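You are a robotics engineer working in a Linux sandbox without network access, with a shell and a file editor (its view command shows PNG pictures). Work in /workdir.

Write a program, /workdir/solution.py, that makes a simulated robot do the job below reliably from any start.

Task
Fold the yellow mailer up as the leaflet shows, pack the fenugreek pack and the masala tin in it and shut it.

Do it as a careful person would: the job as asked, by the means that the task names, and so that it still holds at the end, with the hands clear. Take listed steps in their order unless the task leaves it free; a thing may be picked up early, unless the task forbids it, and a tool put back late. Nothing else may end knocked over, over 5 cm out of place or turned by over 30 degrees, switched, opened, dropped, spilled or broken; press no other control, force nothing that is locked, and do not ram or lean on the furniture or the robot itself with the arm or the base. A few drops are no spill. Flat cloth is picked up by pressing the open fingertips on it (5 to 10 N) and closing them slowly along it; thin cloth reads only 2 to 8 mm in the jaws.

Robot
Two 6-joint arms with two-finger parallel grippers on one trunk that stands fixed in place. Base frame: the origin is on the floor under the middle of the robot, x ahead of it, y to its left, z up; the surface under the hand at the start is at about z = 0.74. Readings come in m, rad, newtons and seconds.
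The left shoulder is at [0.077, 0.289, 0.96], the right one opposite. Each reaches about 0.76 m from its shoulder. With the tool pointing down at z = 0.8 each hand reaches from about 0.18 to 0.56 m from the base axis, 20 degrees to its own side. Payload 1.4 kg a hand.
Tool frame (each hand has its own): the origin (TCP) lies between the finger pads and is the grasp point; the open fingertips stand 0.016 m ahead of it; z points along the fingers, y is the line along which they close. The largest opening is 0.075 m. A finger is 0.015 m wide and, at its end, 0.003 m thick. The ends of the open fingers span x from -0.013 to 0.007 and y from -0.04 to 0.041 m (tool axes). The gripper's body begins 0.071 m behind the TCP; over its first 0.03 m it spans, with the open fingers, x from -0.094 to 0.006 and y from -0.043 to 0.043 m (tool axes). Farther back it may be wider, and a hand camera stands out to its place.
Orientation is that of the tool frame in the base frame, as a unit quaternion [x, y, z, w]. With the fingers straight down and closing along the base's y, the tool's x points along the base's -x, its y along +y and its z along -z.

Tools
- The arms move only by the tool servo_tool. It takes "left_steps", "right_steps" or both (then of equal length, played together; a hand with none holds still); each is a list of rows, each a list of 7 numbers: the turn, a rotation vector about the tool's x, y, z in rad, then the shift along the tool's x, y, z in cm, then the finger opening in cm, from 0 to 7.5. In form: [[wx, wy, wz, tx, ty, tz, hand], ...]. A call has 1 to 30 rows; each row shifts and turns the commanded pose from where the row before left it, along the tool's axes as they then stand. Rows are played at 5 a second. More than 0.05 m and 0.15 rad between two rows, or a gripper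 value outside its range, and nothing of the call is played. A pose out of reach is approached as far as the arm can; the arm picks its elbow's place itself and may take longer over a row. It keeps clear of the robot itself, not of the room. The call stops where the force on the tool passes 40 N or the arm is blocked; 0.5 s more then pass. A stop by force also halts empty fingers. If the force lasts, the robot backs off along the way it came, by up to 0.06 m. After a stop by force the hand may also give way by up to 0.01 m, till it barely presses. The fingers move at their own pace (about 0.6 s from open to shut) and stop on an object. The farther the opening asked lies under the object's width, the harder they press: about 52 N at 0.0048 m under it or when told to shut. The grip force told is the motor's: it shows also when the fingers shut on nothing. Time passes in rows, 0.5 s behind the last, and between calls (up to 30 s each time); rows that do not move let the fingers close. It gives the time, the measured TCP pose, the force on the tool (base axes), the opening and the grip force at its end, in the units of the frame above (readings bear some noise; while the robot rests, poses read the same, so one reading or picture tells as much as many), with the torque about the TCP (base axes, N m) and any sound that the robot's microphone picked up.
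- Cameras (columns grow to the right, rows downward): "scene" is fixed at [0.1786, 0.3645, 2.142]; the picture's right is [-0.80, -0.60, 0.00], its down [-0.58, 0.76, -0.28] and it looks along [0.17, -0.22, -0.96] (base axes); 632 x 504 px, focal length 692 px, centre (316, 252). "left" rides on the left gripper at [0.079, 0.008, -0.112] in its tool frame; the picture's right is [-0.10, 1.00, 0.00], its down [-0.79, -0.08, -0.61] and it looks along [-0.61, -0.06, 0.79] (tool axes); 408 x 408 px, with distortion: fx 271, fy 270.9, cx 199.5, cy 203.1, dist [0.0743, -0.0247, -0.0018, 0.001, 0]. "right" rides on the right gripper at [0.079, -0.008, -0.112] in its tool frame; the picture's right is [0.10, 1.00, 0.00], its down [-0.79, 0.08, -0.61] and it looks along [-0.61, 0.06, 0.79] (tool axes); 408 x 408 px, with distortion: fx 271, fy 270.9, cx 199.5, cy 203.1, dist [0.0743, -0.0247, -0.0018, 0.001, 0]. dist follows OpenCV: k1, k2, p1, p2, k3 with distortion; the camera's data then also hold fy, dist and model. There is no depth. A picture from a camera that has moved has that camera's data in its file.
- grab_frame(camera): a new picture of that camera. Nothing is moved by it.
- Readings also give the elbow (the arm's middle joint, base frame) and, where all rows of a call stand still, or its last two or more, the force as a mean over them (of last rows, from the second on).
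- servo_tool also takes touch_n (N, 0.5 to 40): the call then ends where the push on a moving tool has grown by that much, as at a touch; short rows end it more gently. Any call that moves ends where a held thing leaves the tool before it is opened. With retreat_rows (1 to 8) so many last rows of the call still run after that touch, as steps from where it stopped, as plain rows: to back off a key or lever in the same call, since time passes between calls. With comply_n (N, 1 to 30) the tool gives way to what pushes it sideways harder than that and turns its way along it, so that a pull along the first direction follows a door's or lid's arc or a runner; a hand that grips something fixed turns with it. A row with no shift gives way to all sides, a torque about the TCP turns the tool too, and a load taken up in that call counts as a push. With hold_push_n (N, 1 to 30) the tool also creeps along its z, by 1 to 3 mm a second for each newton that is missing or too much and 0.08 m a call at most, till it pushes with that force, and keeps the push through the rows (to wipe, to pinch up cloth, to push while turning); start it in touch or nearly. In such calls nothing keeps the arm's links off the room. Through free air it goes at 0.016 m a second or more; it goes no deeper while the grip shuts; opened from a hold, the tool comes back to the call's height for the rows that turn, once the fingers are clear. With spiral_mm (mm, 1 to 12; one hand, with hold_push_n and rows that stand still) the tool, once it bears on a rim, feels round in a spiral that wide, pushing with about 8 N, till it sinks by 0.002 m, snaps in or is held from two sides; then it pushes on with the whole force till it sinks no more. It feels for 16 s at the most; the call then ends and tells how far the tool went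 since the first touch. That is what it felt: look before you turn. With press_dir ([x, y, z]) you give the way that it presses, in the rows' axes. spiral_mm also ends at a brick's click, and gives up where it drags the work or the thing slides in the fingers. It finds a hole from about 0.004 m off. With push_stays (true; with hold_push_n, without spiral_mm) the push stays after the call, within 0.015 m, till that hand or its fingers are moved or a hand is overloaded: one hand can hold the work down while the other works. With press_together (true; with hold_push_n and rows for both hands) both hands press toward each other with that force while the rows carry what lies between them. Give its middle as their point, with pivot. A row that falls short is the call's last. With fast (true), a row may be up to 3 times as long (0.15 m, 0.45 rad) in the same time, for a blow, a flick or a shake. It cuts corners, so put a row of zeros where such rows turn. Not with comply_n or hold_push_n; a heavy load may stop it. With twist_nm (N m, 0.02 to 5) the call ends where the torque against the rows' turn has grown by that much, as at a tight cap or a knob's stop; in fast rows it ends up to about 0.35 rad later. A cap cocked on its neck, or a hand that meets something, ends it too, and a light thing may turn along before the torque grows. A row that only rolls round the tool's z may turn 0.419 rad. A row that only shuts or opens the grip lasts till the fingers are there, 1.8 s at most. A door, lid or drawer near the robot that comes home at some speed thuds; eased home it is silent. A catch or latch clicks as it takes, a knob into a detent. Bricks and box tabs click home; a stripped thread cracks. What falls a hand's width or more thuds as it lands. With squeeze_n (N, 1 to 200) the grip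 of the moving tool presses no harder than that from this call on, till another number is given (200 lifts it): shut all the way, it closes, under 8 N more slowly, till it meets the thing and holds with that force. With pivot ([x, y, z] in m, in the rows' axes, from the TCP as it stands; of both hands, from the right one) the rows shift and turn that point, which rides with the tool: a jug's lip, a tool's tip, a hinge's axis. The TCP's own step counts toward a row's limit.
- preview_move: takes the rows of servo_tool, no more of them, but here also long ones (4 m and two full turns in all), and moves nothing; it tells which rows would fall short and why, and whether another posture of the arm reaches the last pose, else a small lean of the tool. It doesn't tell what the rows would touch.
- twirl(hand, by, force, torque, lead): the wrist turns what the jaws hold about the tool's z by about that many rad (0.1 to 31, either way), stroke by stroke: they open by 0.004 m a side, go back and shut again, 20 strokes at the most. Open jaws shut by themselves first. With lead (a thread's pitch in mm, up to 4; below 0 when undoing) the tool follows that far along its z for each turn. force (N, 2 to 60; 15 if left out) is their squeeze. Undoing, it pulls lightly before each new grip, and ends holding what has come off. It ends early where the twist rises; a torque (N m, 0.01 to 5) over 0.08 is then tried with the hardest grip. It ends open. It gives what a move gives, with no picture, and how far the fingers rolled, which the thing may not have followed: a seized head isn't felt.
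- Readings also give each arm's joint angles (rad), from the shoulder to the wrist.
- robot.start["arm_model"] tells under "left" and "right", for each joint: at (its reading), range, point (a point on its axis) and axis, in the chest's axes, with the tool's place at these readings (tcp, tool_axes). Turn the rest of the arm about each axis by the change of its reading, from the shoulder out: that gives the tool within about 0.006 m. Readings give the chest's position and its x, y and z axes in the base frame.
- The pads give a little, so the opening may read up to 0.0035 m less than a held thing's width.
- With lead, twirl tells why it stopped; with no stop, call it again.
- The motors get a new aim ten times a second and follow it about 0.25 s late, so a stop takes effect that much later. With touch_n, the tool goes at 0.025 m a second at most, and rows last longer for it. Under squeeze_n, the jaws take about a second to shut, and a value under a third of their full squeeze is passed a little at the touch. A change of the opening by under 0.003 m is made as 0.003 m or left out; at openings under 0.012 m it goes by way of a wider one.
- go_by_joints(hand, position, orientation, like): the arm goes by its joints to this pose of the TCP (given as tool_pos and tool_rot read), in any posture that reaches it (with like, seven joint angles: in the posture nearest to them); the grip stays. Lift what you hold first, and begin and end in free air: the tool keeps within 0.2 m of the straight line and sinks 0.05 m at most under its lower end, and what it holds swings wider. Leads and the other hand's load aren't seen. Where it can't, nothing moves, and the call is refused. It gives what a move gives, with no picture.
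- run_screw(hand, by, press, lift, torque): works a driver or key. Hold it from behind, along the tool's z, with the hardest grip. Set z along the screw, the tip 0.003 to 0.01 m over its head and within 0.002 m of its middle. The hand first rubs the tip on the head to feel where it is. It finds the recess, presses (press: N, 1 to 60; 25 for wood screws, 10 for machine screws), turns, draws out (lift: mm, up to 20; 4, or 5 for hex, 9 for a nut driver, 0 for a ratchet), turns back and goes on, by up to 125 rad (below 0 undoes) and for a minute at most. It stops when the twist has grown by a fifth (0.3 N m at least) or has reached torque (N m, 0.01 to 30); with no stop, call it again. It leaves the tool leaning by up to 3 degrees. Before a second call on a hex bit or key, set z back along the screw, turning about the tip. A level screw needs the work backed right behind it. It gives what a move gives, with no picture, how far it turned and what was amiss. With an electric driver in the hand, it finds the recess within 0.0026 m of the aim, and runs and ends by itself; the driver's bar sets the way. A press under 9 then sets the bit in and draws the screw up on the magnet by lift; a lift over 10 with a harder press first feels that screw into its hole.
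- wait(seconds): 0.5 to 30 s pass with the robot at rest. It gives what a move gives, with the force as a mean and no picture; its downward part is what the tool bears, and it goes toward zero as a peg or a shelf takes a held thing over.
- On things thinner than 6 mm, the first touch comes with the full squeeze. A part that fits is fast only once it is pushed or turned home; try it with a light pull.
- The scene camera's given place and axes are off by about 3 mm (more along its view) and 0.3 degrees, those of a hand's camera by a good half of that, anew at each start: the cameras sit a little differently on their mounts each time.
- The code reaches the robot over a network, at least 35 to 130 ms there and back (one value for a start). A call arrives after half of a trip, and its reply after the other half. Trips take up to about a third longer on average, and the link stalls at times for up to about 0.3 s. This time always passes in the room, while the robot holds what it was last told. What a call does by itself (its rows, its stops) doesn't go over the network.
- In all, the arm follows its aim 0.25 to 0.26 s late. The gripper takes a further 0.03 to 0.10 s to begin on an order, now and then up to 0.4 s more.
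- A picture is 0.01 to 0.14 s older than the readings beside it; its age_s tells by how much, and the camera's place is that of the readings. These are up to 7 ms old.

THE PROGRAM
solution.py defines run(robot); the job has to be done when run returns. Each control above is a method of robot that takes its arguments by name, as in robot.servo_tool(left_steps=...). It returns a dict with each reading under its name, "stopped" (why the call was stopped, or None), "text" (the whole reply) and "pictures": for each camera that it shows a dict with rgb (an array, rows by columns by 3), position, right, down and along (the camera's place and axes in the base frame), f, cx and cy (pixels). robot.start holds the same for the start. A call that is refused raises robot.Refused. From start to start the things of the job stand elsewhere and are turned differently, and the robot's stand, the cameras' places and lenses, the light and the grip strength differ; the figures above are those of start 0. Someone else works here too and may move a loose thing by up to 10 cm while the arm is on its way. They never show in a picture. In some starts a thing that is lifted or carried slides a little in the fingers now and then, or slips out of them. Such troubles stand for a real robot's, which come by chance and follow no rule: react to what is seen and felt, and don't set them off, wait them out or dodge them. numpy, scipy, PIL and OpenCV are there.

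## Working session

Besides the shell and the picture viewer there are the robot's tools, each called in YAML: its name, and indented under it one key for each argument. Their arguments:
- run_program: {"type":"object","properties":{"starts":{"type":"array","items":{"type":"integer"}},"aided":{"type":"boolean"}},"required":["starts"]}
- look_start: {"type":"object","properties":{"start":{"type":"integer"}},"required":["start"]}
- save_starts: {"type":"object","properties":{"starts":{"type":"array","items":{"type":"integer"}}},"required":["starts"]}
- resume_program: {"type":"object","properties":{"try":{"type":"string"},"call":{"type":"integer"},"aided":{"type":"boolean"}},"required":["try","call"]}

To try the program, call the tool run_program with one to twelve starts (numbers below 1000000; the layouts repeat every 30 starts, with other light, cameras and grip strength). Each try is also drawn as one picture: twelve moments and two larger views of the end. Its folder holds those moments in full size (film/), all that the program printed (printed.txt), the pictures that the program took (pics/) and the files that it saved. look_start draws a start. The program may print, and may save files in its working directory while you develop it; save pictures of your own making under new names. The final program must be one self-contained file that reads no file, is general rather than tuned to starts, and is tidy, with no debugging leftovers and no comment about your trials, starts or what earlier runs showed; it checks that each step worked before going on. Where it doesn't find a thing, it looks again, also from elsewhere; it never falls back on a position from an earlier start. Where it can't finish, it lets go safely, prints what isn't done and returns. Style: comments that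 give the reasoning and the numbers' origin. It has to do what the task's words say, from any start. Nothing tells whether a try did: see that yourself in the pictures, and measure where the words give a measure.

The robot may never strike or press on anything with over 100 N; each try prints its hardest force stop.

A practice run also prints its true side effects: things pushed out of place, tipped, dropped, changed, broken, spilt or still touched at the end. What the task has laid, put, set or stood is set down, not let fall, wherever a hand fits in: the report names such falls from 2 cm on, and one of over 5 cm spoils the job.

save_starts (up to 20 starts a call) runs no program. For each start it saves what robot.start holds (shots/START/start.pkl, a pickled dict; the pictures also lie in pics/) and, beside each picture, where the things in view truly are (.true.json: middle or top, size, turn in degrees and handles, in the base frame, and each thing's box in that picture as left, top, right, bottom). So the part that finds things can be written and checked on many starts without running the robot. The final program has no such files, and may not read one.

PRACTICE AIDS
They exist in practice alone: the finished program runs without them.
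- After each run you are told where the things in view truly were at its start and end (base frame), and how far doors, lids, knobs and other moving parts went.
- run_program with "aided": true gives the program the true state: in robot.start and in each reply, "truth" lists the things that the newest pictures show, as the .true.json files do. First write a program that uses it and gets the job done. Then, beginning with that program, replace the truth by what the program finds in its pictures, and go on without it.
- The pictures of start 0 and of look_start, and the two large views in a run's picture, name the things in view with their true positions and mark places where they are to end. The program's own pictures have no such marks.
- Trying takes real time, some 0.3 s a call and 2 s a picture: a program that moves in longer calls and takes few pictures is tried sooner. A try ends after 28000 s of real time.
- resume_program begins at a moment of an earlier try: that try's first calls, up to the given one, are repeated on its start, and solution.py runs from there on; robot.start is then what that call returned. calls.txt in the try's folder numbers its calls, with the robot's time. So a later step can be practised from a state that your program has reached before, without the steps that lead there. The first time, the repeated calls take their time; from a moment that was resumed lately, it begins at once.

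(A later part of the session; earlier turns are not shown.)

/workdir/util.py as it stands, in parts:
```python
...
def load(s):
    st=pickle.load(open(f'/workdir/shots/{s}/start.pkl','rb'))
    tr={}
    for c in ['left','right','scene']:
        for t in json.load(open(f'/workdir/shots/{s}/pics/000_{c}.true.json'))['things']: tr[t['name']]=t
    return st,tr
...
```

View /workdir/v/all.png

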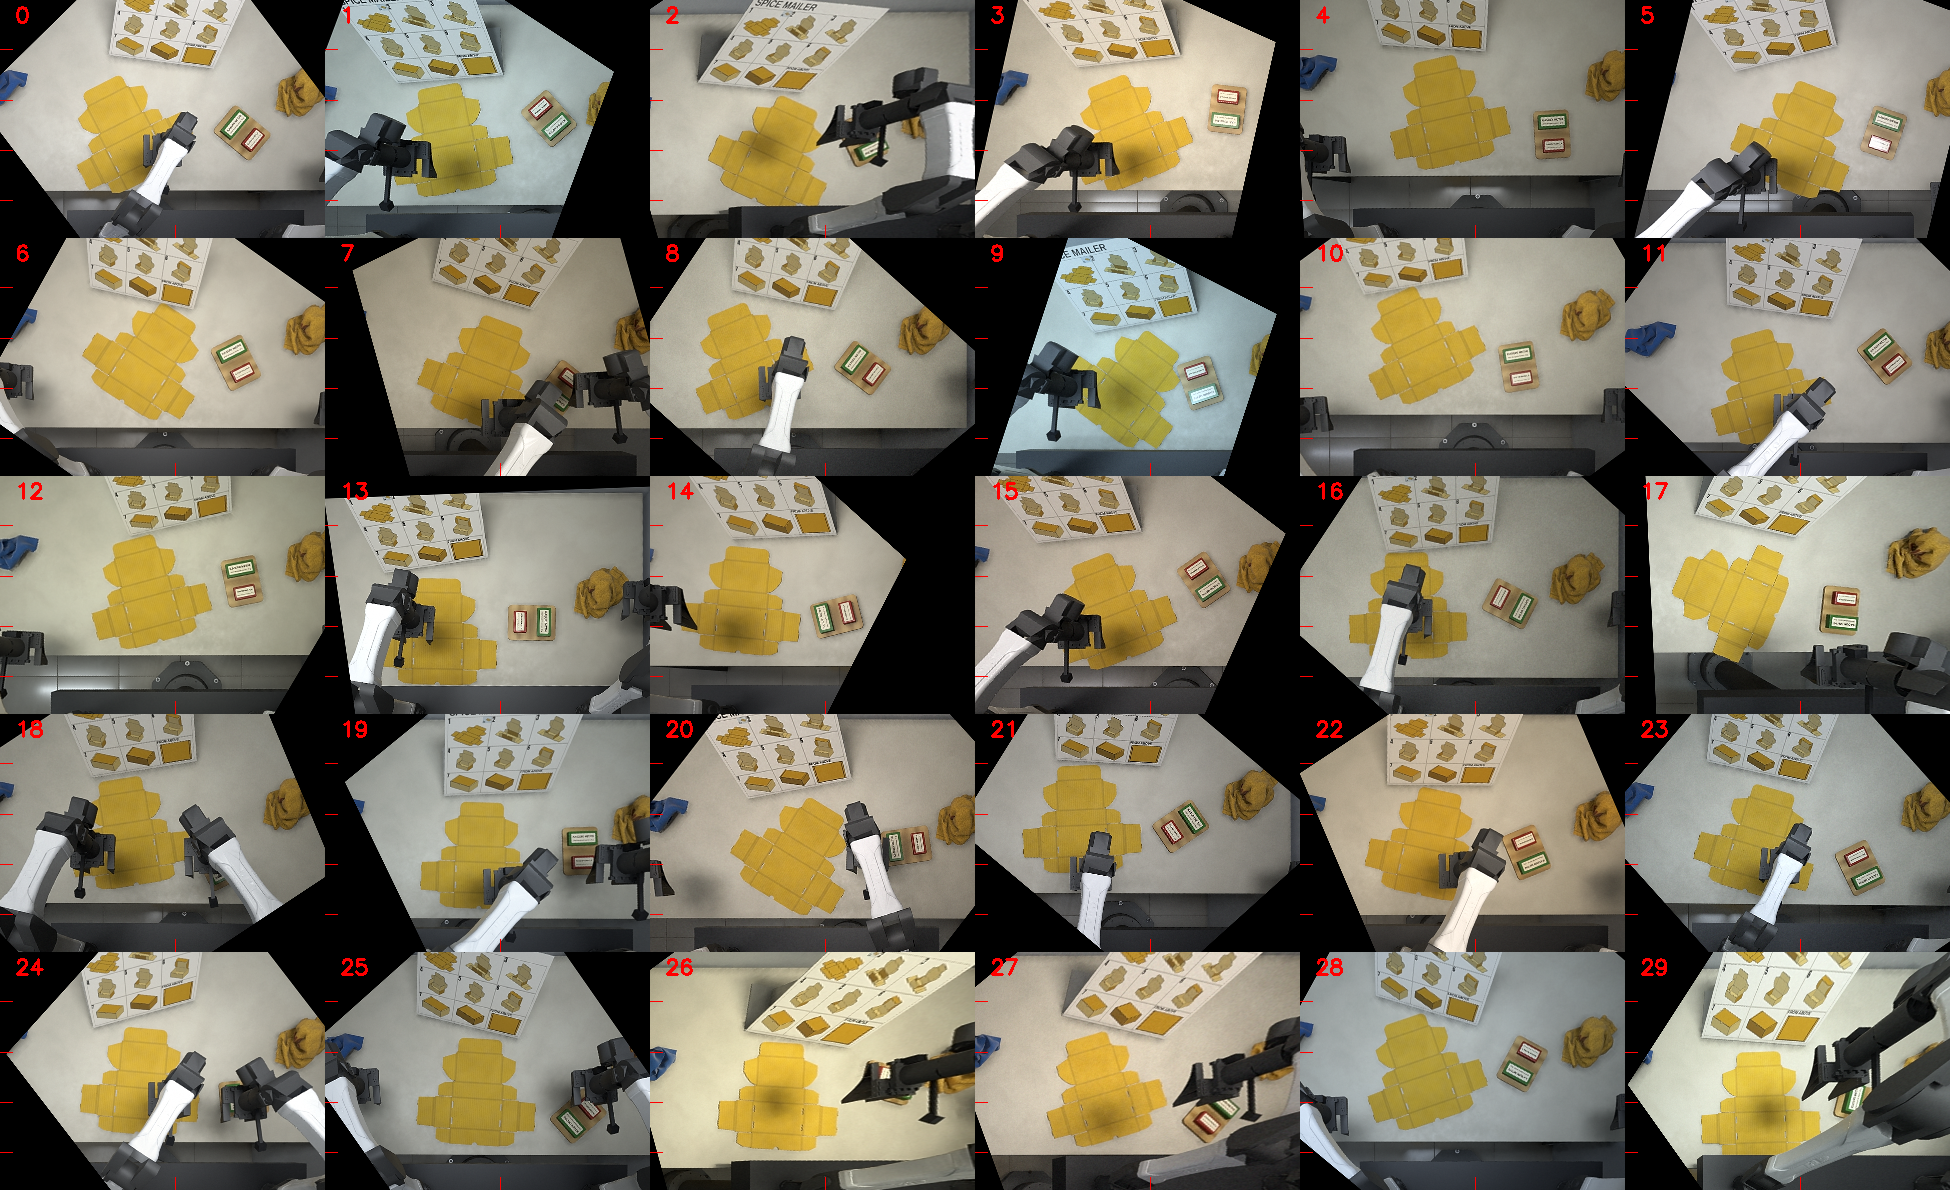

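```bash
mkdir -p /workdir/dev; cd /workdir/dev; cat > base0.py <<'E'
import time, pickle
import numpy as np, cv2
from scipy.spatial.transform import Rotation as Rot

def rv(v): return Rot.from_rotvec(v).as_matrix()
def Rz(a): return rv([0,0,a])
def Ry(a): return rv([0,a,0])
def Rx(a): return rv([a,0,0])
DOWN=np.diag([-1.,1.,-1.])
LOG=[]
class Rig:
    def __init__(s,robot):
        s.r=robot; s.last=robot.start; s.cmd={}; s.grip={}
        for h in ('left','right'):
            s.cmd[h]=s.pose(h); s.grip[h]=7.5
    def pose(s,h):
        return np.array(s.last[h+'_tool_pos']),Rot.from_quat(s.last[h+'_tool_rot']).as_matrix()
    def rows(s,h,p,R,g,step=0.04,rot=0.13,n=None):
        p0,R0=s.cmd[h]
        w=Rot.from_matrix(R0.T@R).as_rotvec(); d=np.array(p)-p0
        n=n or int(max(1,np.ceil(np.linalg.norm(d)/step),np.ceil(np.linalg.norm(w)/rot)))
        out=[];Rc=R0
        for i in range(n):
            out.append(list(w/n)+list(Rc.T@d/n*100)+[g]); Rc=Rc@rv(w/n)
        return out
    def go(s,h,p,R,g=None,step=0.04,**kw):
        g=s.grip[h] if g is None else g
        rows=s.rows(h,p,R,g,step)
        for i in range(0,len(rows),30):
            s.last=s.r.servo_tool(**{h+'_steps':[[float(x) for x in r] for r in rows[i:i+30]]},**kw)
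            if s.last['stopped']: break
        s.cmd[h]=(np.array(p,float),R); s.grip[h]=g
        pm,Rm=s.pose(h)
        print(h,'t',s.last['t'],'cmd',np.round(p,4),'err',np.round((pm-p)*1000,1),np.round(np.degrees(Rot.from_matrix(Rm@R.T).as_rotvec()),1),'F',s.last[h+'_ft_force'],'stop',s.last['stopped'],list(s.last.get('pictures',{})))
        return s.last
    def shot(s,c,tag=''):
        r=s.r.grab_frame(camera=c)
        LOG.append((tag,c,{k:v for k,v in s.last.items() if k!='pictures'},r))
        return r
E
cat > e1.py <<'E'
def run(robot):
    g=Rig(robot)
    tr={t['name']:t for t in robot.start['truth']} if isinstance(robot.start['truth'],list) else robot.start['truth']
    print(type(robot.start['truth']), list(tr))
    c=np.array(tr['yellow mailer']['centre'])
    t0=time.time()
    r=g.go('left',[0.33,0.2,0.96],DOWN); print(r['text']); print(r.keys())
    r=g.shot('left'); print(r.keys(), r['text'])
    for p,R in [([c[0],c[1],0.93],DOWN),([c[0],c[1],0.85],DOWN),([c[0]-.05,c[1],0.85],Rz(0.8)@DOWN),([c[0]-.05,c[1],0.85],Rz(-1.2)@DOWN),([c[0]-.03,c[1]+.1,0.85],Rx(-.5)@DOWN),([c[0]-.05,c[1],0.85],Ry(-.4)@DOWN),([c[0],c[1],0.79],DOWN)]:
        g.go('left',p,R); g.shot('left')
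    print('real',time.time()-t0)
    g.go('left',[0.38,0.12,0.88],DOWN)
    g.go('right',[0.38,-0.16,0.9],Rz(1.3)@Ry(-.7)@DOWN); g.shot('right'); g.shot('scene')
    g.go('left',[0.38,0.12,0.88],Rz(-1.3)@DOWN); g.shot('right');g.shot('left')
    g.go('left',[0.38,0.12,0.88],Rz(-1.3)@DOWN,g=0); g.shot('right');g.shot('left'); g.shot('scene')
    g.go('left',[0.38,0.12,0.88],DOWN,g=0); g.shot('right')
    g.go('left',[0.33,0.45,0.9],DOWN)
    for p,R in [([c[0],c[1],0.93],Rz(.6)@DOWN),([c[0],c[1],0.85],DOWN),([c[0],c[1]-.1,0.85],Rz(1.2)@DOWN),([c[0],c[1]-.1,0.85],Rx(.5)@DOWN)]:
        g.go('right',p,R); g.shot('right')
    g.go('right',[c[0],c[1],0.79],DOWN,g=0)
    for i in range(8):
        r=g.go('right',[c[0],c[1],0.775-0.005*i],DOWN)
    g.shot('right')
    g.go('right',[c[0],c[1],0.85],DOWN)
    print('real',time.time()-t0)
    pickle.dump((robot.start,LOG),open('log.pkl','wb'))
E
cat base0.py e1.py > ../solution.py
```

```text
(no output)
```

run_program:
  starts: [19]
  aided: true

```text
start 19: the program ran to its end; ended at 48 s after 49 calls; force stops 0; side effects: none; picture: runs/003_start19/film.png
truly, at the start (base frame, m): yellow mailer middle [0.354, 0.083, 0.741], turned -92.0 degrees; fenugreek pack middle [0.507, -0.314, 0.758], turned -88.0 degrees; yellow mailer inside top [0.358, 0.083, 0.743], turned -92.0 degrees; masala tin middle [0.413, -0.318, 0.758], turned -88.0 degrees; yellow mailer front wall middle [0.261, 0.086, 0.741], turned to 0.0 degrees (shut 90.0, open 0.0); yellow mailer right front ear middle [0.258, -0.042, 0.741], turned to -0.0 degrees (shut 90.0, open 0.0); yellow mailer right outer wall middle [0.35, -0.052, 0.741], turned to 0.0 degrees (shut 90.0, open 0.0); yellow mailer left front ear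 middle [0.266, 0.213, 0.741], turned to -0.0 degrees (shut 90.0, open 0.0); yellow mailer right inner wall middle [0.348, -0.121, 0.741], turned to 0.0 degrees (shut 90.0, open 0.0); yellow mailer right wall top middle [0.349, -0.087, 0.741], turned to 0.0 degrees (shut 90.0, open 0.0); yellow mailer left outer wall middle [0.358, 0.218, 0.741], turned to 0.0 degrees (shut 90.0, open 0.0); yellow mailer back wall middle [0.447, 0.08, 0.741], turned to -0.0 degrees (shut 90.0, open 0.0); bamboo board middle [0.46, -0.316, 0.744], turned -88.0 degrees; yellow mailer right back ear middle [0.442, -0.047, 0.741], turned to 0.0 degrees (shut 90.0, open 0.0); yellow mailer left wall top middle [0.359, 0.253, 0.741], turned to 0.0 degrees (shut 90.0, open 0.0); yellow mailer left back ear middle [0.45, 0.208, 0.741], turned to 0.0 degrees (shut 90.0, open 0.0)
truly, at the end (base frame, m): yellow mailer middle [0.354, 0.083, 0.742], turned -92.0 degrees; fenugreek pack middle [0.507, -0.314, 0.758], turned -88.0 degrees; yellow mailer inside top [0.358, 0.083, 0.743], turned -92.0 degrees; masala tin middle [0.413, -0.318, 0.758], turned -88.0 degrees; yellow mailer back wall middle [0.447, 0.08, 0.742], turned to -0.0 degrees (shut 90.0, open 0.0); yellow mailer front wall middle [0.261, 0.086, 0.741], turned to 0.0 degrees (shut 90.0, open 0.0); yellow mailer right outer wall middle [0.35, -0.052, 0.742], turned to 0.0 degrees (shut 90.0, open 0.0); yellow mailer right back ear middle [0.442, -0.047, 0.742], turned to 0.0 degrees (shut 90.0, open 0.0); yellow mailer right front ear middle [0.258, -0.042, 0.742], turned to 0.0 degrees (shut 90.0, open 0.0); yellow mailer left outer wall middle [0.358, 0.218, 0.742], turned to 0.0 degrees (shut 90.0, open 0.0); yellow mailer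 right wall top middle [0.349, -0.087, 0.742], turned to -0.0 degrees (shut 90.0, open 0.0); yellow mailer left back ear middle [0.449, 0.208, 0.742], turned to 0.0 degrees (shut 90.0, open 0.0); yellow mailer left front ear middle [0.266, 0.213, 0.742], turned to 0.0 degrees (shut 90.0, open 0.0); yellow mailer lid middle [0.538, 0.077, 0.742], turned to 0.0 degrees (shut 90.0, open 0.0); yellow mailer left wall top middle [0.359, 0.253, 0.742], turned to -0.0 degrees (shut 90.0, open 0.0); yellow mailer right inner wall middle [0.348, -0.121, 0.742], turned to -0.0 degrees (shut 90.0, open 0.0)
truly, parts that move: yellow mailer front wall turns from 90 (shut) to 0 (open) degrees: 0 at the start, 0 to 0 on the way, 0 at the end; yellow mailer right front ear turns from 90 (shut) to 0 (open) degrees: -0 at the start, -0 to -0 on the way, 0 at the end; yellow mailer right outer wall turns from 90 (shut) to 0 (open) degrees: 0 at the start, 0 to 0 on the way, 0 at the end; yellow mailer left front ear turns from 90 (shut) to 0 (open) degrees: -0 at the start, -0 to -0 on the way, 0 at the end; yellow mailer right inner wall turns from 90 (shut) to 0 (open) degrees: 0 at the start, 0 to 0 on the way, -0 at the end; yellow mailer right wall top turns from 90 (shut) to 0 (open) degrees: 0 at the start, 0 to 0 on the way, -0 at the end; yellow mailer left outer wall turns from 90 (shut) to 0 (open) degrees: 0 at the start, 0 to 0 on the way, 0 at the end; yellow mailer back wall turns from 90 (shut) to 0 (open) degrees: -0 at the start, -0 to -0 on the way, -0 at the end
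r [-1.9  4.4 -5.9] [ 1.7  0.7 -1.3] F [2.6, -1.0, -0.8] stop None []
left t 14.6 cmd [0.304 0.083 0.85 ] err [-5.4 -4.   0.8] [-2.1  1.2 -2.8] F [-1.5, 1.3, 0.0] stop None []
left t 16.0 cmd [0.354 0.083 0.79 ] err [4.1 0.9 1.4] [-0.1 -2.5  1.3] F [-2.8, 1.8, 0.1] stop None []
real 13.452430725097656
left t 17.3 cmd [0.38 0.12 0.88] err [  3.   -4.3 -11.5] [ 0.2 -0.8  1. ] F [1.4, 0.0, -1.3] stop None []
right t 20.3 cmd [ 0.38 -0.16  0.9 ] err [-1.2 -2.8  6. ] [-1.2  0.8 -1.8] F [0.6, 0.6, 0.6] stop None []
left t 23.2 cmd [0.38 0.12 0.88] err [-0.3  2.9 -6.8] [1.1 1.  1.7] F [3.2, -2.9, -0.3] stop None []
left t 24.5 cmd [0.38 0.12 0.88] err [ 0.   3.  -6.9] [1.1 1.  1. ] F [4.4, -2.4, 0.2] stop None []
left t 27.4 cmd [0.38 0.12 0.88] err [ 2.1 -1.3  0.3] [ 0.1 -0.5 -2.4] F [3.5, -1.0, 0.1] stop None []
left t 29.9 cmd [0.33 0.45 0.9 ] err [-1.4  0.3  0. ] [ 1.3 -0.9  1.9] F [-2.4, -0.5, -0.6] stop None []
right t 32.1 cmd [0.354 0.083 0.93 ] err [  5.1 -21.2   7. ] [ 6.2 -4.1  5.4] F [-0.9, -1.3, -1.1] stop None []
right t 33.8 cmd [0.354 0.083 0.85 ] err [ -0.9 -26.6 -15.1] [ 2.2 -0.5  6.8] F [3.5, 4.7, 0.1] stop None []
right t 36.5 cmd [ 0.354 -0.017  0.85 ] err [  7.7 -21.1 -17.9] [ 2.7 -1.2  2.2] F [3.4, 4.4, 0.1] stop None []
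right t 39.2 cmd [ 0.354 -0.017  0.85 ] err [  8.9 -27.4 -22.6] [ 1.2 -1.8  6.2] F [3.4, 0.7, -0.3] stop None []
right t 40.7 cmd [0.354 0.083 0.79 ] err [10.6 -6.7  4.1] [ 7.9 -3.7  6.1] F [-3.7, -2.5, -0.3] stop None []
right t 41.5 cmd [0.354 0.083 0.775] err [  2.5 -18.7   4.2] [ 4.  -1.6  4.8] F [-4.6, -3.6, 0.3] stop None []
right t 42.2 cmd [0.354 0.083 0.77 ] err [  5.3 -15.9   7.9] [ 4.5 -2.4  4.9] F [-2.2, -3.3, 1.6] stop None []
right t 43.0 cmd [0.354 0.083 0.765] err [  6.  -15.7   7.3] [ 4.4 -2.3  4.9] F [-3.1, -3.2, 1.1] stop None []
right t 43.8 cmd [0.354 0.083 0.76 ] err [  6.1 -15.5   7.1] [ 4.4 -2.3  4.9] F [-3.5, -3.7, 0.7] stop None []
right t 44.6 cmd [0.354 0.083 0.755] err [  6.9 -14.6   8.1] [ 4.5 -2.4  4.9] F [-2.6, -2.7, 0.4] stop None []
right t 45.4 cmd [0.354 0.083 0.75 ] err [  7.4 -14.2   9.7] [ 4.5 -2.5  4.9] F [-3.5, -2.7, 2.1] stop None []
right t 46.2 cmd [0.354 0.083 0.745] err [  7.6 -14.3  14.3] [ 4.5 -2.5  4.8] F [-5.7, -5.6, 5.4] stop None []
right t 47.0 cmd [0.354 0.083 0.74 ] err [  7.4 -14.2  19.2] [ 4.5 -2.4  4.8] F [-5.4, -6.4, 7.0] stop None []
right t 48.2 cmd [0.354 0.083 0.85 ] err [  5.4 -17.7 -17.7] [ 4.4 -2.4  4.8] F [-0.3, 0.3, -0.3] stop None []
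real 48.36111235618591
```

```bash
cd /workdir; ls runs/003_start19 runs/003_start19/*/ | head -80 | tr '\n' ' '; head -c 5000 runs/003_start19/printed.txt; head -5 runs/003_start19/calls.txt
```

```text
runs/003_start19: calls.txt film film.png log.pkl pics printed.txt solution.py  runs/003_start19/film/: 00_0s.png 01_6s.png 02_13s.png 03_20s.png 04_20s.png 05_25s.png 06_25s.png 07_30s.png 08_37s.png 09_42s.png 10_48s.png 11_48s.png  runs/003_start19/pics/: 000_left.json 000_left.png 000_right.json 000_right.png 000_scene.json 000_scene.png 002_left.json 002_left.png 004_left.json 004_left.png 006_left.json 006_left.png 009_left.json 009_left.png 011_left.json 011_left.png 014_left.json 014_left.png 016_left.json 016_left.png 018_left.json 018_left.png 022_right.json 022_right.png 023_scene.json 023_scene.png 025_right.json 025_right.png 026_left.json 026_left.png 028_right.json 028_right.png 029_left.json 029_left.png 030_scene.json 030_scene.png 032_right.json 032_right.png 036_right.json 036_right.png 038_right.json 038_right.png 041_right.json 041_right.png 043_right.json 043_right.png 054_right.json 054_right.png <class 'list'> ['yellow mailer', 'fenugreek pack', 'yellow mailer inside', 'masala tin', 'yellow mailer front wall', 'yellow mailer right front ear', 'yellow mailer right outer wall', 'yellow mailer left front ear', 'yellow mailer right inner wall', 'yellow mailer right wall top', 'yellow mailer left outer wall', 'yellow mailer back wall', 'bamboo board', 'yellow mailer right back ear', 'yellow mailer left wall top', 'yellow mailer left back ear']
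left t 1.4 cmd [0.33 0.2  0.96] err [-0.5 -5.   0.6] [0.2 0.8 1.9] F [2.9, -0.8, 0.8] stop None []
t: 1.4
left_tool_pos: [0.3295, 0.195, 0.9606]
left_tool_rot: [-0.017, 1.0, 0.002, -0.007]
left_ft_force: [2.9, -0.8, 0.8]
left_moment: [-0.03, 0.05, 0.03]
left_gripper_width: 0.075
left_gripper_force: 0.0
left_joint angles: [0.318, 0.237, 0.0, 1.639, 1.279, 1.569, 0.351]
left_elbow: [0.1379, 0.2741, 1.2171]
right_tool_pos: [0.3182, -0.2323, 0.9948]
right_tool_rot: [-0.003, 1.0, 0.006, -0.002]
right_ft_force: [0.0, 0.0, 0.2]
right_moment: [-0.02, 0.01, 0.02]
right_gripper_width: 0.075
right_gripper_force: 0.0
right_joint angles: [0.215, 0.143, 0.0, 1.614, 1.384, 1.559, 0.208]
right_elbow: [0.1159, -0.2881, 1.221]
left joints allow a turn about the tool's z of: [2.443, -1.745]
chest position: [0.0001, -0.0002, 0.9598]
chest axes: [[1.0, 0.0, 0.0], [0.0, 1.0, -0.0001], [0.0, 0.0001, 1.0]]
dict_keys(['stopped', 'text', 't', 'left_tool_pos', 'left_tool_rot', 'left_ft_force', 'left_moment', 'left_gripper_width', 'left_gripper_force', 'left_joint angles', 'left_elbow', 'right_tool_pos', 'right_tool_rot', 'right_ft_force', 'right_moment', 'right_gripper_width', 'right_gripper_force', 'right_joint angles', 'right_elbow', "left joints allow a turn about the tool's z of", 'chest position', 'chest axes', 'truth', 'pictures'])
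dict_keys(['stopped', 'text', 'taken', 'truth', 'pictures']) taken
left t 2.9 cmd [0.354 0.083 0.93 ] err [-4.5  4.4  1.6] [-0.1  0.5 -1.3] F [-2.8, 1.6, -1.4] stop None []
left t 4.1 cmd [0.354 0.083 0.85 ] err [-2.6  1.1  9.5] [-0.1  0.6 -0.6] F [0.4, 0.3, 1.2] stop None []
left t 6.2 cmd [0.304 0.083 0.85 ] err [-2.1  3.1 -3.8] [ 0.7  1.7 -1.8] F [3.1, -1.2, -0.7] stop None []
left t 10.2 cmd [0.304 0.083 0.85 ] err [ 1.2 -3.2  1.7] [-0.8 -0.1  2. ] F [1.0, -1.6, 1.1] stop None []
left t 12.9 cmd [0.324 0.183 0.85 ] err [-1.9  4.4 -5.9] [ 1.7  0.7 -1.3] F [2.6, -1.0, -0.8] stop None []
left t 14.6 cmd [0.304 0.083 0.85 ] err [-5.4 -4.   0.8] [-2.1  1.2 -2.8] F [-1.5, 1.3, 0.0] stop None []
left t 16.0 cmd [0.354 0.083 0.79 ] err [4.1 0.9 1.4] [-0.1 -2.5  1.3] F [-2.8, 1.8, 0.1] stop None []
real 13.452430725097656
left t 17.3 cmd [0.38 0.12 0.88] err [  3.   -4.3 -11.5] [ 0.2 -0.8  1. ] F [1.4, 0.0, -1.3] stop None []
right t 20.3 cmd [ 0.38 -0.16  0.9 ] err [-1.2 -2.8  6. ] [-1.2  0.8 -1.8] F [0.6, 0.6, 0.6] stop None []
left t 23.2 cmd [0.38 0.12 0.88] err [-0.3  2.9 -6.8] [1.1 1.  1.7] F [3.2, -2.9, -0.3] stop None []
left t 24.5 cmd [0.38 0.12 0.88] err [ 0.   3.  -6.9] [1.1 1.  1. ] F [4.4, -2.4, 0.2] stop None []
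left t 27.4 cmd [0.38 0.12 0.88] err [ 2.1 -1.3  0.3] [ 0.1 -0.5 -2.4] F [3.5, -1.0, 0.1] stop None []
left t 29.9 cmd [0.33 0.45 0.9 ] err [-1.4  0.3  0. ] [ 1.3 -0.9  1.9] F [-2.4, -0.5, -0.6] stop None []
right t 32.1 cmd [0.354 0.083 0.93 ] err [  5.1 -21.2   7. ] [ 6.2 -4.1  5.4] F [-0.9, -1.3, -1.1] stop None []
right t 33.8 cmd [0.354 0.083 0.85 ] err [ -0.9 -26.6 -15.1] [ 2.2 -0.5  6.8] F [3.5, 4.7, 0.1] stop None []
right t 36.5 cmd [ 0.354 -0.017  0.85 ] err [  7.7 -21.1 -17.9] [ 2.7 -1.2  2.2] F [3.4, 4.4, 0.1] stop None []
right t 39.2 cmd [ 0.354 -0.017  0.85 ] err [  8.9 -27.4 -22.6] [ 1.2 -1.8  6.2] F [3.4, 0.7, -0.3] stop None []
right t 40.7 cmd [0.354 0.083 0.79 ] err [10.6 -6.7  4.1] [ 7.9 -3.7  6.1] F [-3.7, -2.5, -0.3] stop None []
right t 41.5 cmd [0.354 0.083 0.775] err [  2.5 -18.7   4.2] [ 4.  -1.6  4.8] F [-4.6, -3.6, 0.3] stop None []
right t 42.2 cmd [0.354 0.083 0.77 ] err [  5.3 -15.9   7.9] [ 4.5 -2.4  4.9] F [-2.2, -3.3, 1.6] stop None []
right t 43.0 cmd [0.354 0.083 0.765] err [  6.  -15.7   7.3] [ 4.4 -2.3  4.9] F [-3.1, -3.2, 1.1] stop None []
right t 43.8 cmd [0.354 0.083 0.76 ] err [  6.1 -15.5   7.1] [ 4.4 -2.3  4.9] F [-3.5, -3.7, 0.7] stop None []
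right t 44.6 cmd [0.354 0.083 0.755] err [  6.9 -14.6   8.1] [ 4.5 -2.4  4.9] F [-2.6, -2.7, 0.4] stop None []
right t 45.4 cmd [0.354 0.083 0.75 ] err [  7.4 -14.2   9.7] [ 4.5 -2.5  4.9] F [-3.5, -2.7, 2.1] stop None []
right t 46.2 cmd [0.354 0.083 0.745] err [  7.6 -14.3  14.3] [ 4.5 -2.5  4.8] F [-5.7, -5.6, 5.4] stop None []
right t 47.0 cmd [0.354 0.083 0.74 ] err [  7.4 -14.2  19.2] [ 4.5 -2.4  4.8] F [-5.4, -6.4, 7.0] stop None []
right t 48.2 cmd [0.354 0.083 0.85 ] err [  5.4 -17.7 -17.7] [ 4.4 -2.4  4.8] F [-0.3, 0.3, -0.3] stop None []
real 48.36111235618591
1 1.4 s servo_tool
2 1.5 s grab_frame
3 2.9 s servo_tool
4 2.9 s grab_frame
5 4.1 s servo_tool
```

```bash
cd /workdir; python3 - <<'E'
import cv2,numpy as np
p='runs/003_start19/pics/'
ims=[cv2.resize(cv2.imread(p+n+'.png'),None,fx=1.5,fy=1.5,interpolation=cv2.INTER_CUBIC) for n in ['022_right','025_right','028_right','029_left','006_left','054_right']]
ims=[(255*(i/255.)**0.6).astype(np.uint8) for i in ims]
cv2.imwrite('v/a.png',np.vstack([np.hstack(ims[:3]),np.hstack(ims[3:])]))
E
```

```text
(no output)
```

View /workdir/v/a.png

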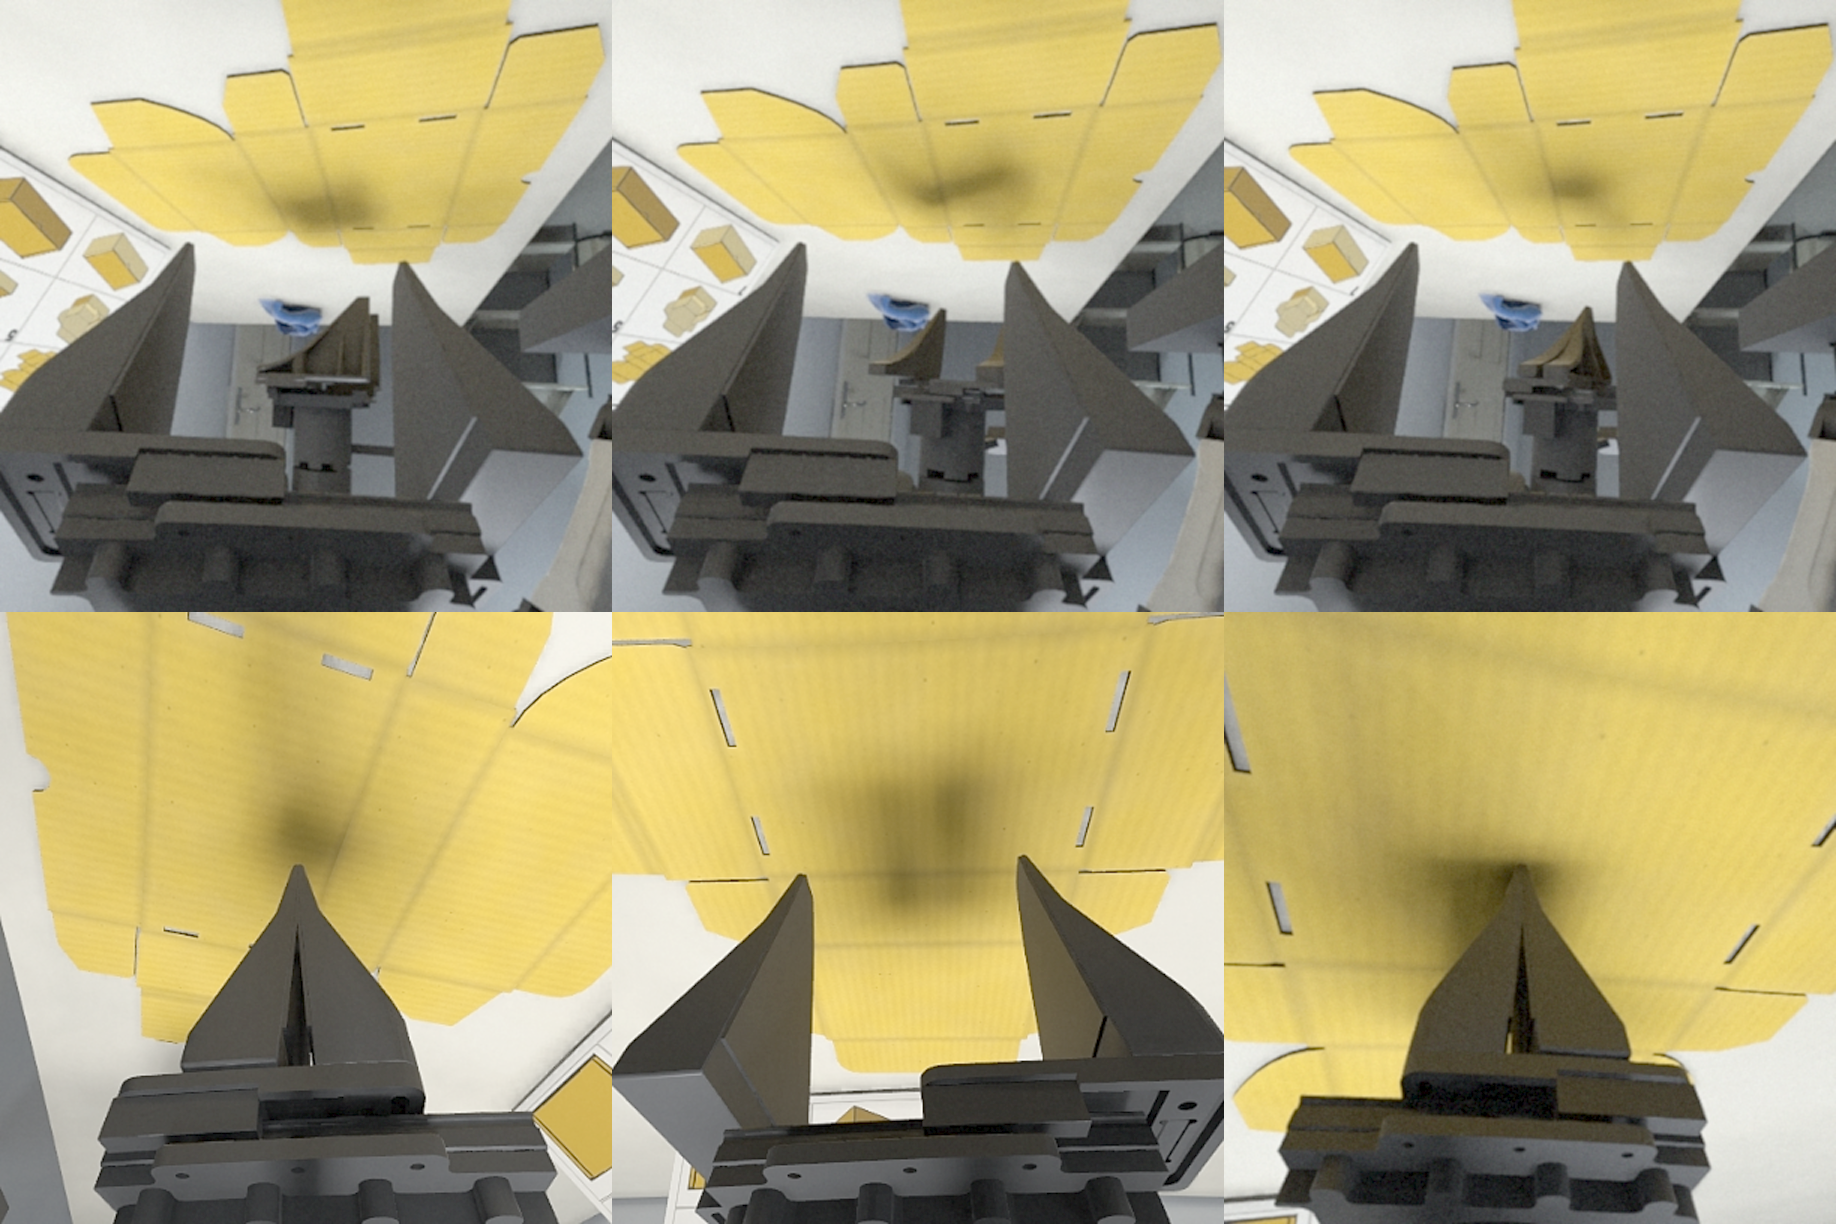

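View /workdir/runs/003_start19/film.png

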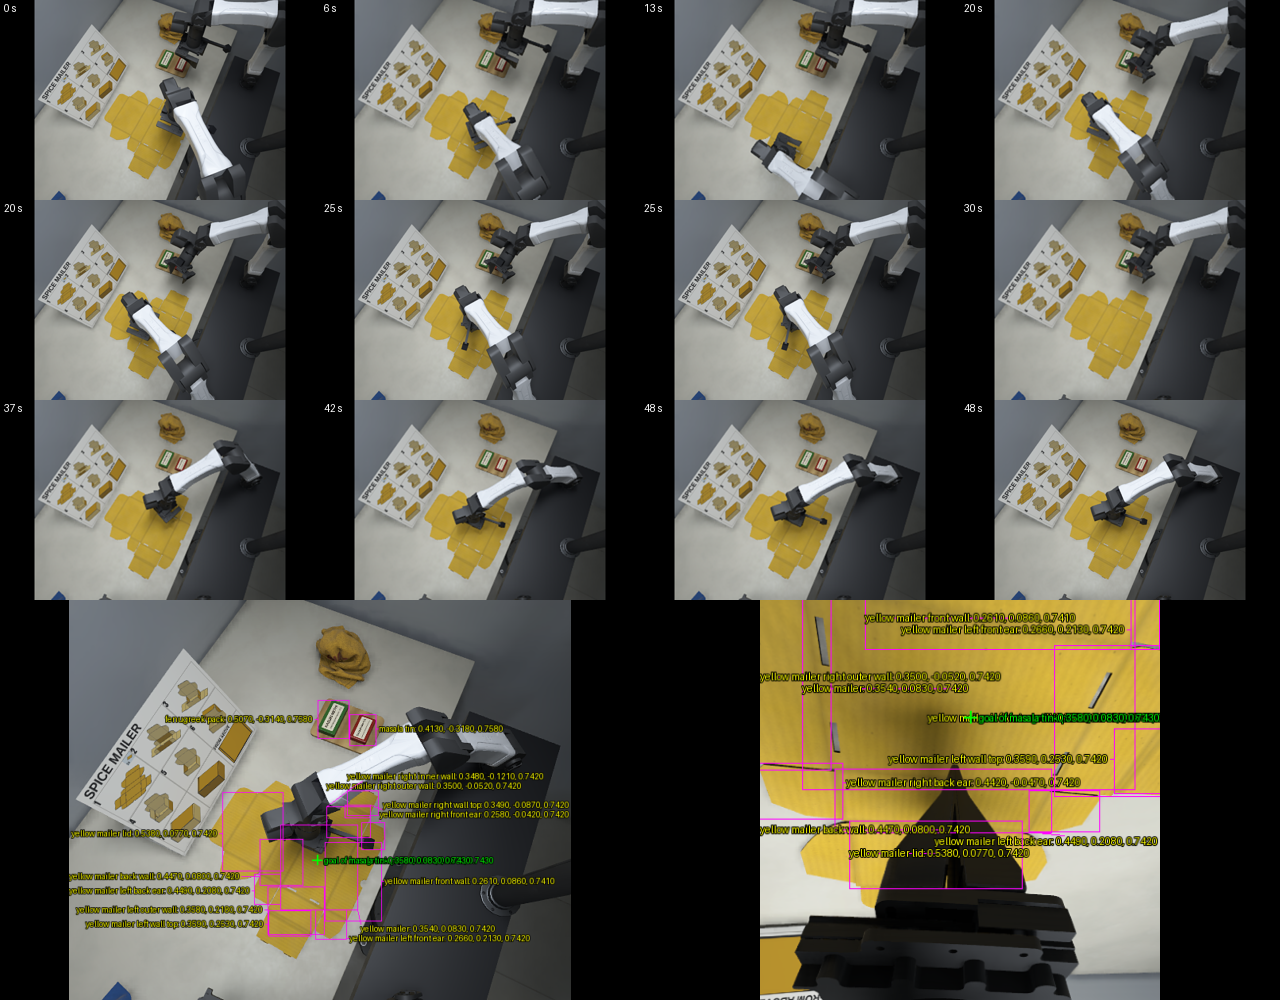

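```bash
cd /workdir/dev; cat > kin0.py <<'E'
import numpy as np
from scipy.spatial.transform import Rotation as Rot
def rv(v):
    v=np.asarray(v,float); a=np.linalg.norm(v)
    if a<1e-12: return np.eye(3)
    k=v/a; K=np.array([[0,-k[2],k[1]],[k[2],0,-k[0]],[-k[1],k[0],0]])
    return np.eye(3)+np.sin(a)*K+(1-np.cos(a))*K@K
def logR(R): return Rot.from_matrix(R).as_rotvec()
def Rz(a): return rv([0,0,a])
def Ry(a): return rv([0,a,0])
def Rx(a): return rv([a,0,0])
DOWN=np.diag([-1.,1.,-1.])
J6=[0,1,3,4,5,6]
class Kin:
    def __init__(s,m,chest):
        s.at=np.array(m['at'])[J6]; s.rng=np.array(m['range'])[J6]
        s.pt=np.array(m['point'])[J6]+chest; ax=np.array(m['axis'])[J6]; s.ax=ax/np.linalg.norm(ax,axis=1)[:,None]
        s.tcp=np.array(m['tcp'])+chest; s.R=Rot.from_matrix(np.array(m['tool_axes']).T).as_matrix()
    def fk(s,q,full=False):
        R=np.eye(3); t=np.zeros(3); P=[];A=[]
        for i in range(6):
            P.append(R@s.pt[i]+t); A.append(R@s.ax[i])
            Ri=rv(s.ax[i]*(q[i]-s.at[i])); t=t+R@(s.pt[i]-Ri@s.pt[i]); R=R@Ri
        p=R@s.tcp+t
        if full: return p,R@s.R,np.array(P),np.array(A)
        return p,R@s.R
    def jac(s,q):
        p,R,P,A=s.fk(q,True)
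        return p,R,np.vstack([np.cross(A,p-P).T,A.T])
    def ik(s,p,R,q0,clip=False):
        q=np.array(q0,float)
        for i in range(40):
            pc,Rc,J=s.jac(q); e=np.r_[p-pc,logR(R@Rc.T)]
            if np.abs(e).max()<1e-5: break
            d=np.linalg.solve(J.T@J+1e-4*np.eye(6),J.T@e); d*=min(1,0.4/np.abs(d).max()); q+=d
        return q,np.abs(e).max()
E
python3 - <<'E'
import pickle
from kin0 import *
np.set_printoptions(precision=4,suppress=True,linewidth=160)
st,LOG=pickle.load(open('../runs/003_start19/log.pkl','rb'))
K={h:Kin(st['arm_model'][h],np.array([0,0,.96])) for h in ['left','right']}
for tag,c,rd,r in LOG:
    if c=='scene': continue
    q=np.array(rd[c+'_joint angles'])[J6]; p,R=K[c].fk(q)
    cam=r['pictures'][c]
    Rm=Rot.from_quat(rd[c+'_tool_rot']).as_matrix(); pm=np.array(rd[c+'_tool_pos'])
    print(c,q,(p-pm)*1000,np.degrees(logR(R@Rm.T)).round(2),Rm.T@(np.array(cam['position'])-pm),Rm.T@np.array(cam['along']))
for h in K:
    p,R,P,A=K[h].fk(np.array([0,0,1.57,0,1.57,0]),True); print(h,p,R,P,A,sep='\n')
E
```

```text
left [0.318 0.237 1.639 1.279 1.569 0.351] [ 0.3002 -0.0614 -0.0508] [-0.07 -0.04 -0.06] [ 0.0783  0.0083 -0.1136] [-0.6079 -0.0668  0.7911]
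left [0.567 0.499 1.393 1.257 1.564 0.545] [-0.1248 -0.0605 -0.0518] [0.01 0.11 0.  ] [ 0.0785  0.0054 -0.114 ] [-0.6079 -0.0578  0.7918]
left [0.571 0.571 1.576 1.004 1.564 0.56 ] [-0.7048  0.0194 -0.306 ] [ 0.08  0.09 -0.06] [ 0.0774  0.0057 -0.1127] [-0.6155 -0.0639  0.7855]
left [0.586 0.368 1.941 0.862 1.564 1.354] [0.3858 0.1163 0.0384] [-0.08 -0.02 -0.04] [ 0.0796  0.005  -0.1138] [-0.6098 -0.056   0.7906]
left [ 0.777  0.461  1.775  0.894  1.564 -0.387] [ 0.4237  0.4127 -0.1032] [ 0.06 -0.03  0.05] [ 0.0775  0.0085 -0.1139] [-0.6083 -0.0651  0.791 ]
left [0.122 0.319 2.103 0.681 1.101 0.112] [0.3442 0.1591 0.3489] [-0.02 -0.06 -0.02] [ 0.0778  0.0053 -0.1127] [-0.6106 -0.0625  0.7895]
left [0.775 0.173 2.171 0.485 1.792 0.7  ] [-0.0747 -0.2778  0.0439] [-0.04  0.02  0.03] [ 0.0778  0.0055 -0.1126] [-0.6158 -0.0438  0.7867]
left [0.572 0.661 1.714 0.73  1.595 0.592] [-0.1752 -0.1312  0.1603] [ 0.13  0.01 -0.09] [ 0.0798  0.0071 -0.1154] [-0.599  -0.0612  0.7985]
right [ 0.232  0.091  2.089  0.578  1.    -0.918] [-0.2143  0.1496  0.0171] [ 0.01 -0.01 -0.09] [ 0.0781 -0.008  -0.1109] [-0.6153  0.0661  0.7855]
right [ 0.23   0.093  2.089  0.565  0.983 -0.944] [ 0.3995  0.0569 -0.1297] [-0.03 -0.04  0.  ] [ 0.0785 -0.0063 -0.112 ] [-0.609   0.0593  0.7909]
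left [ 0.585  0.569  1.525  1.073  1.576 -0.686] [-0.1203 -0.0464 -0.4236] [-0.01 -0.01 -0.07] [ 0.0776  0.0087 -0.1136] [-0.6092 -0.0653  0.7904]
right [ 0.23   0.093  2.091  0.565  0.983 -0.944] [-0.2158  0.0128 -0.6301] [-0.06  0.07  0.  ] [ 0.0785 -0.0063 -0.112 ] [-0.6089  0.0592  0.791 ]
left [ 0.585  0.567  1.525  1.073  1.576 -0.696] [ 0.1459 -0.1141  0.3602] [-0.08 -0.1   0.09] [ 0.0777  0.0077 -0.1136] [-0.6093 -0.0597  0.7907]
right [ 0.229  0.093  2.091  0.565  0.983 -0.944] [ 0.1234 -0.1083 -0.2301] [-0.06  0.07 -0.06] [ 0.0784 -0.0062 -0.112 ] [-0.6088  0.0591  0.7911]
right [0.857 0.993 0.51  1.51  1.548 0.164] [-0.1577  0.136  -0.0561] [ 0.05 -0.04  0.05] [ 0.0799 -0.0061 -0.1122] [-0.6079  0.0572  0.792 ]
right [0.813 0.962 0.991 1.157 1.55  0.695] [ 0.1277 -0.4496 -0.2901] [-0.06 -0.05  0.02] [ 0.0796 -0.0048 -0.1113] [-0.6153  0.0573  0.7861]
right [ 0.757  0.702  1.463  0.93   1.55  -0.48 ] [ 0.1458  0.0935 -0.2367] [ 0.03  0.07 -0.03] [ 0.0782 -0.0075 -0.1116] [-0.6105  0.0657  0.7893]
right [0.469 0.576 1.805 0.531 1.1   0.408] [-0.0784 -0.1478  0.0032] [ 0.02 -0.06  0.01] [ 0.0792 -0.0053 -0.1107] [-0.6161  0.0616  0.7852]
right [0.815 1.065 1.1   0.892 1.545 0.731] [-0.0362  0.0807 -0.1744] [-0.02 -0.03  0.06] [ 0.0802 -0.0067 -0.1122] [-0.6089  0.06    0.7909]
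left
[0.5653 0.2999 1.2404]
[[ 0.0007  0.0008  1.    ]
 [-0.      1.     -0.0008]
 [-1.     -0.      0.0007]]
[[0.06   0.3    0.9191]
 [0.08   0.2999 0.96  ]
 [0.08   0.3    1.224 ]
 [0.3249 0.2999 1.2842]
 [0.3989 0.3    1.3237]
 [0.4342 0.3    1.2843]]
[[ 0.      0.     -1.    ]
 [ 0.      1.      0.    ]
 [ 0.      1.      0.    ]
 [ 0.      1.      0.    ]
 [-0.0007  0.0001  1.    ]
 [-1.      0.0008 -0.0007]]
right
[ 0.5653 -0.2998  1.2404]
[[ 0.0009 -0.0009  1.    ]
 [-0.      1.      0.0009]
 [-1.     -0.      0.0009]]
[[ 0.06   -0.3     0.9191]
 [ 0.08   -0.3     0.96  ]
 [ 0.08   -0.3     1.224 ]
 [ 0.325  -0.3     1.2842]
 [ 0.399  -0.3     1.3237]
 [ 0.4342 -0.2999  1.2843]]
[[ 0.      0.      1.    ]
 [-0.0001  1.      0.    ]
 [-0.0001  1.     -0.    ]
 [-0.0001  1.     -0.    ]
 [ 0.0008  0.     -1.    ]
 [ 1.      0.0009  0.0009]]
```

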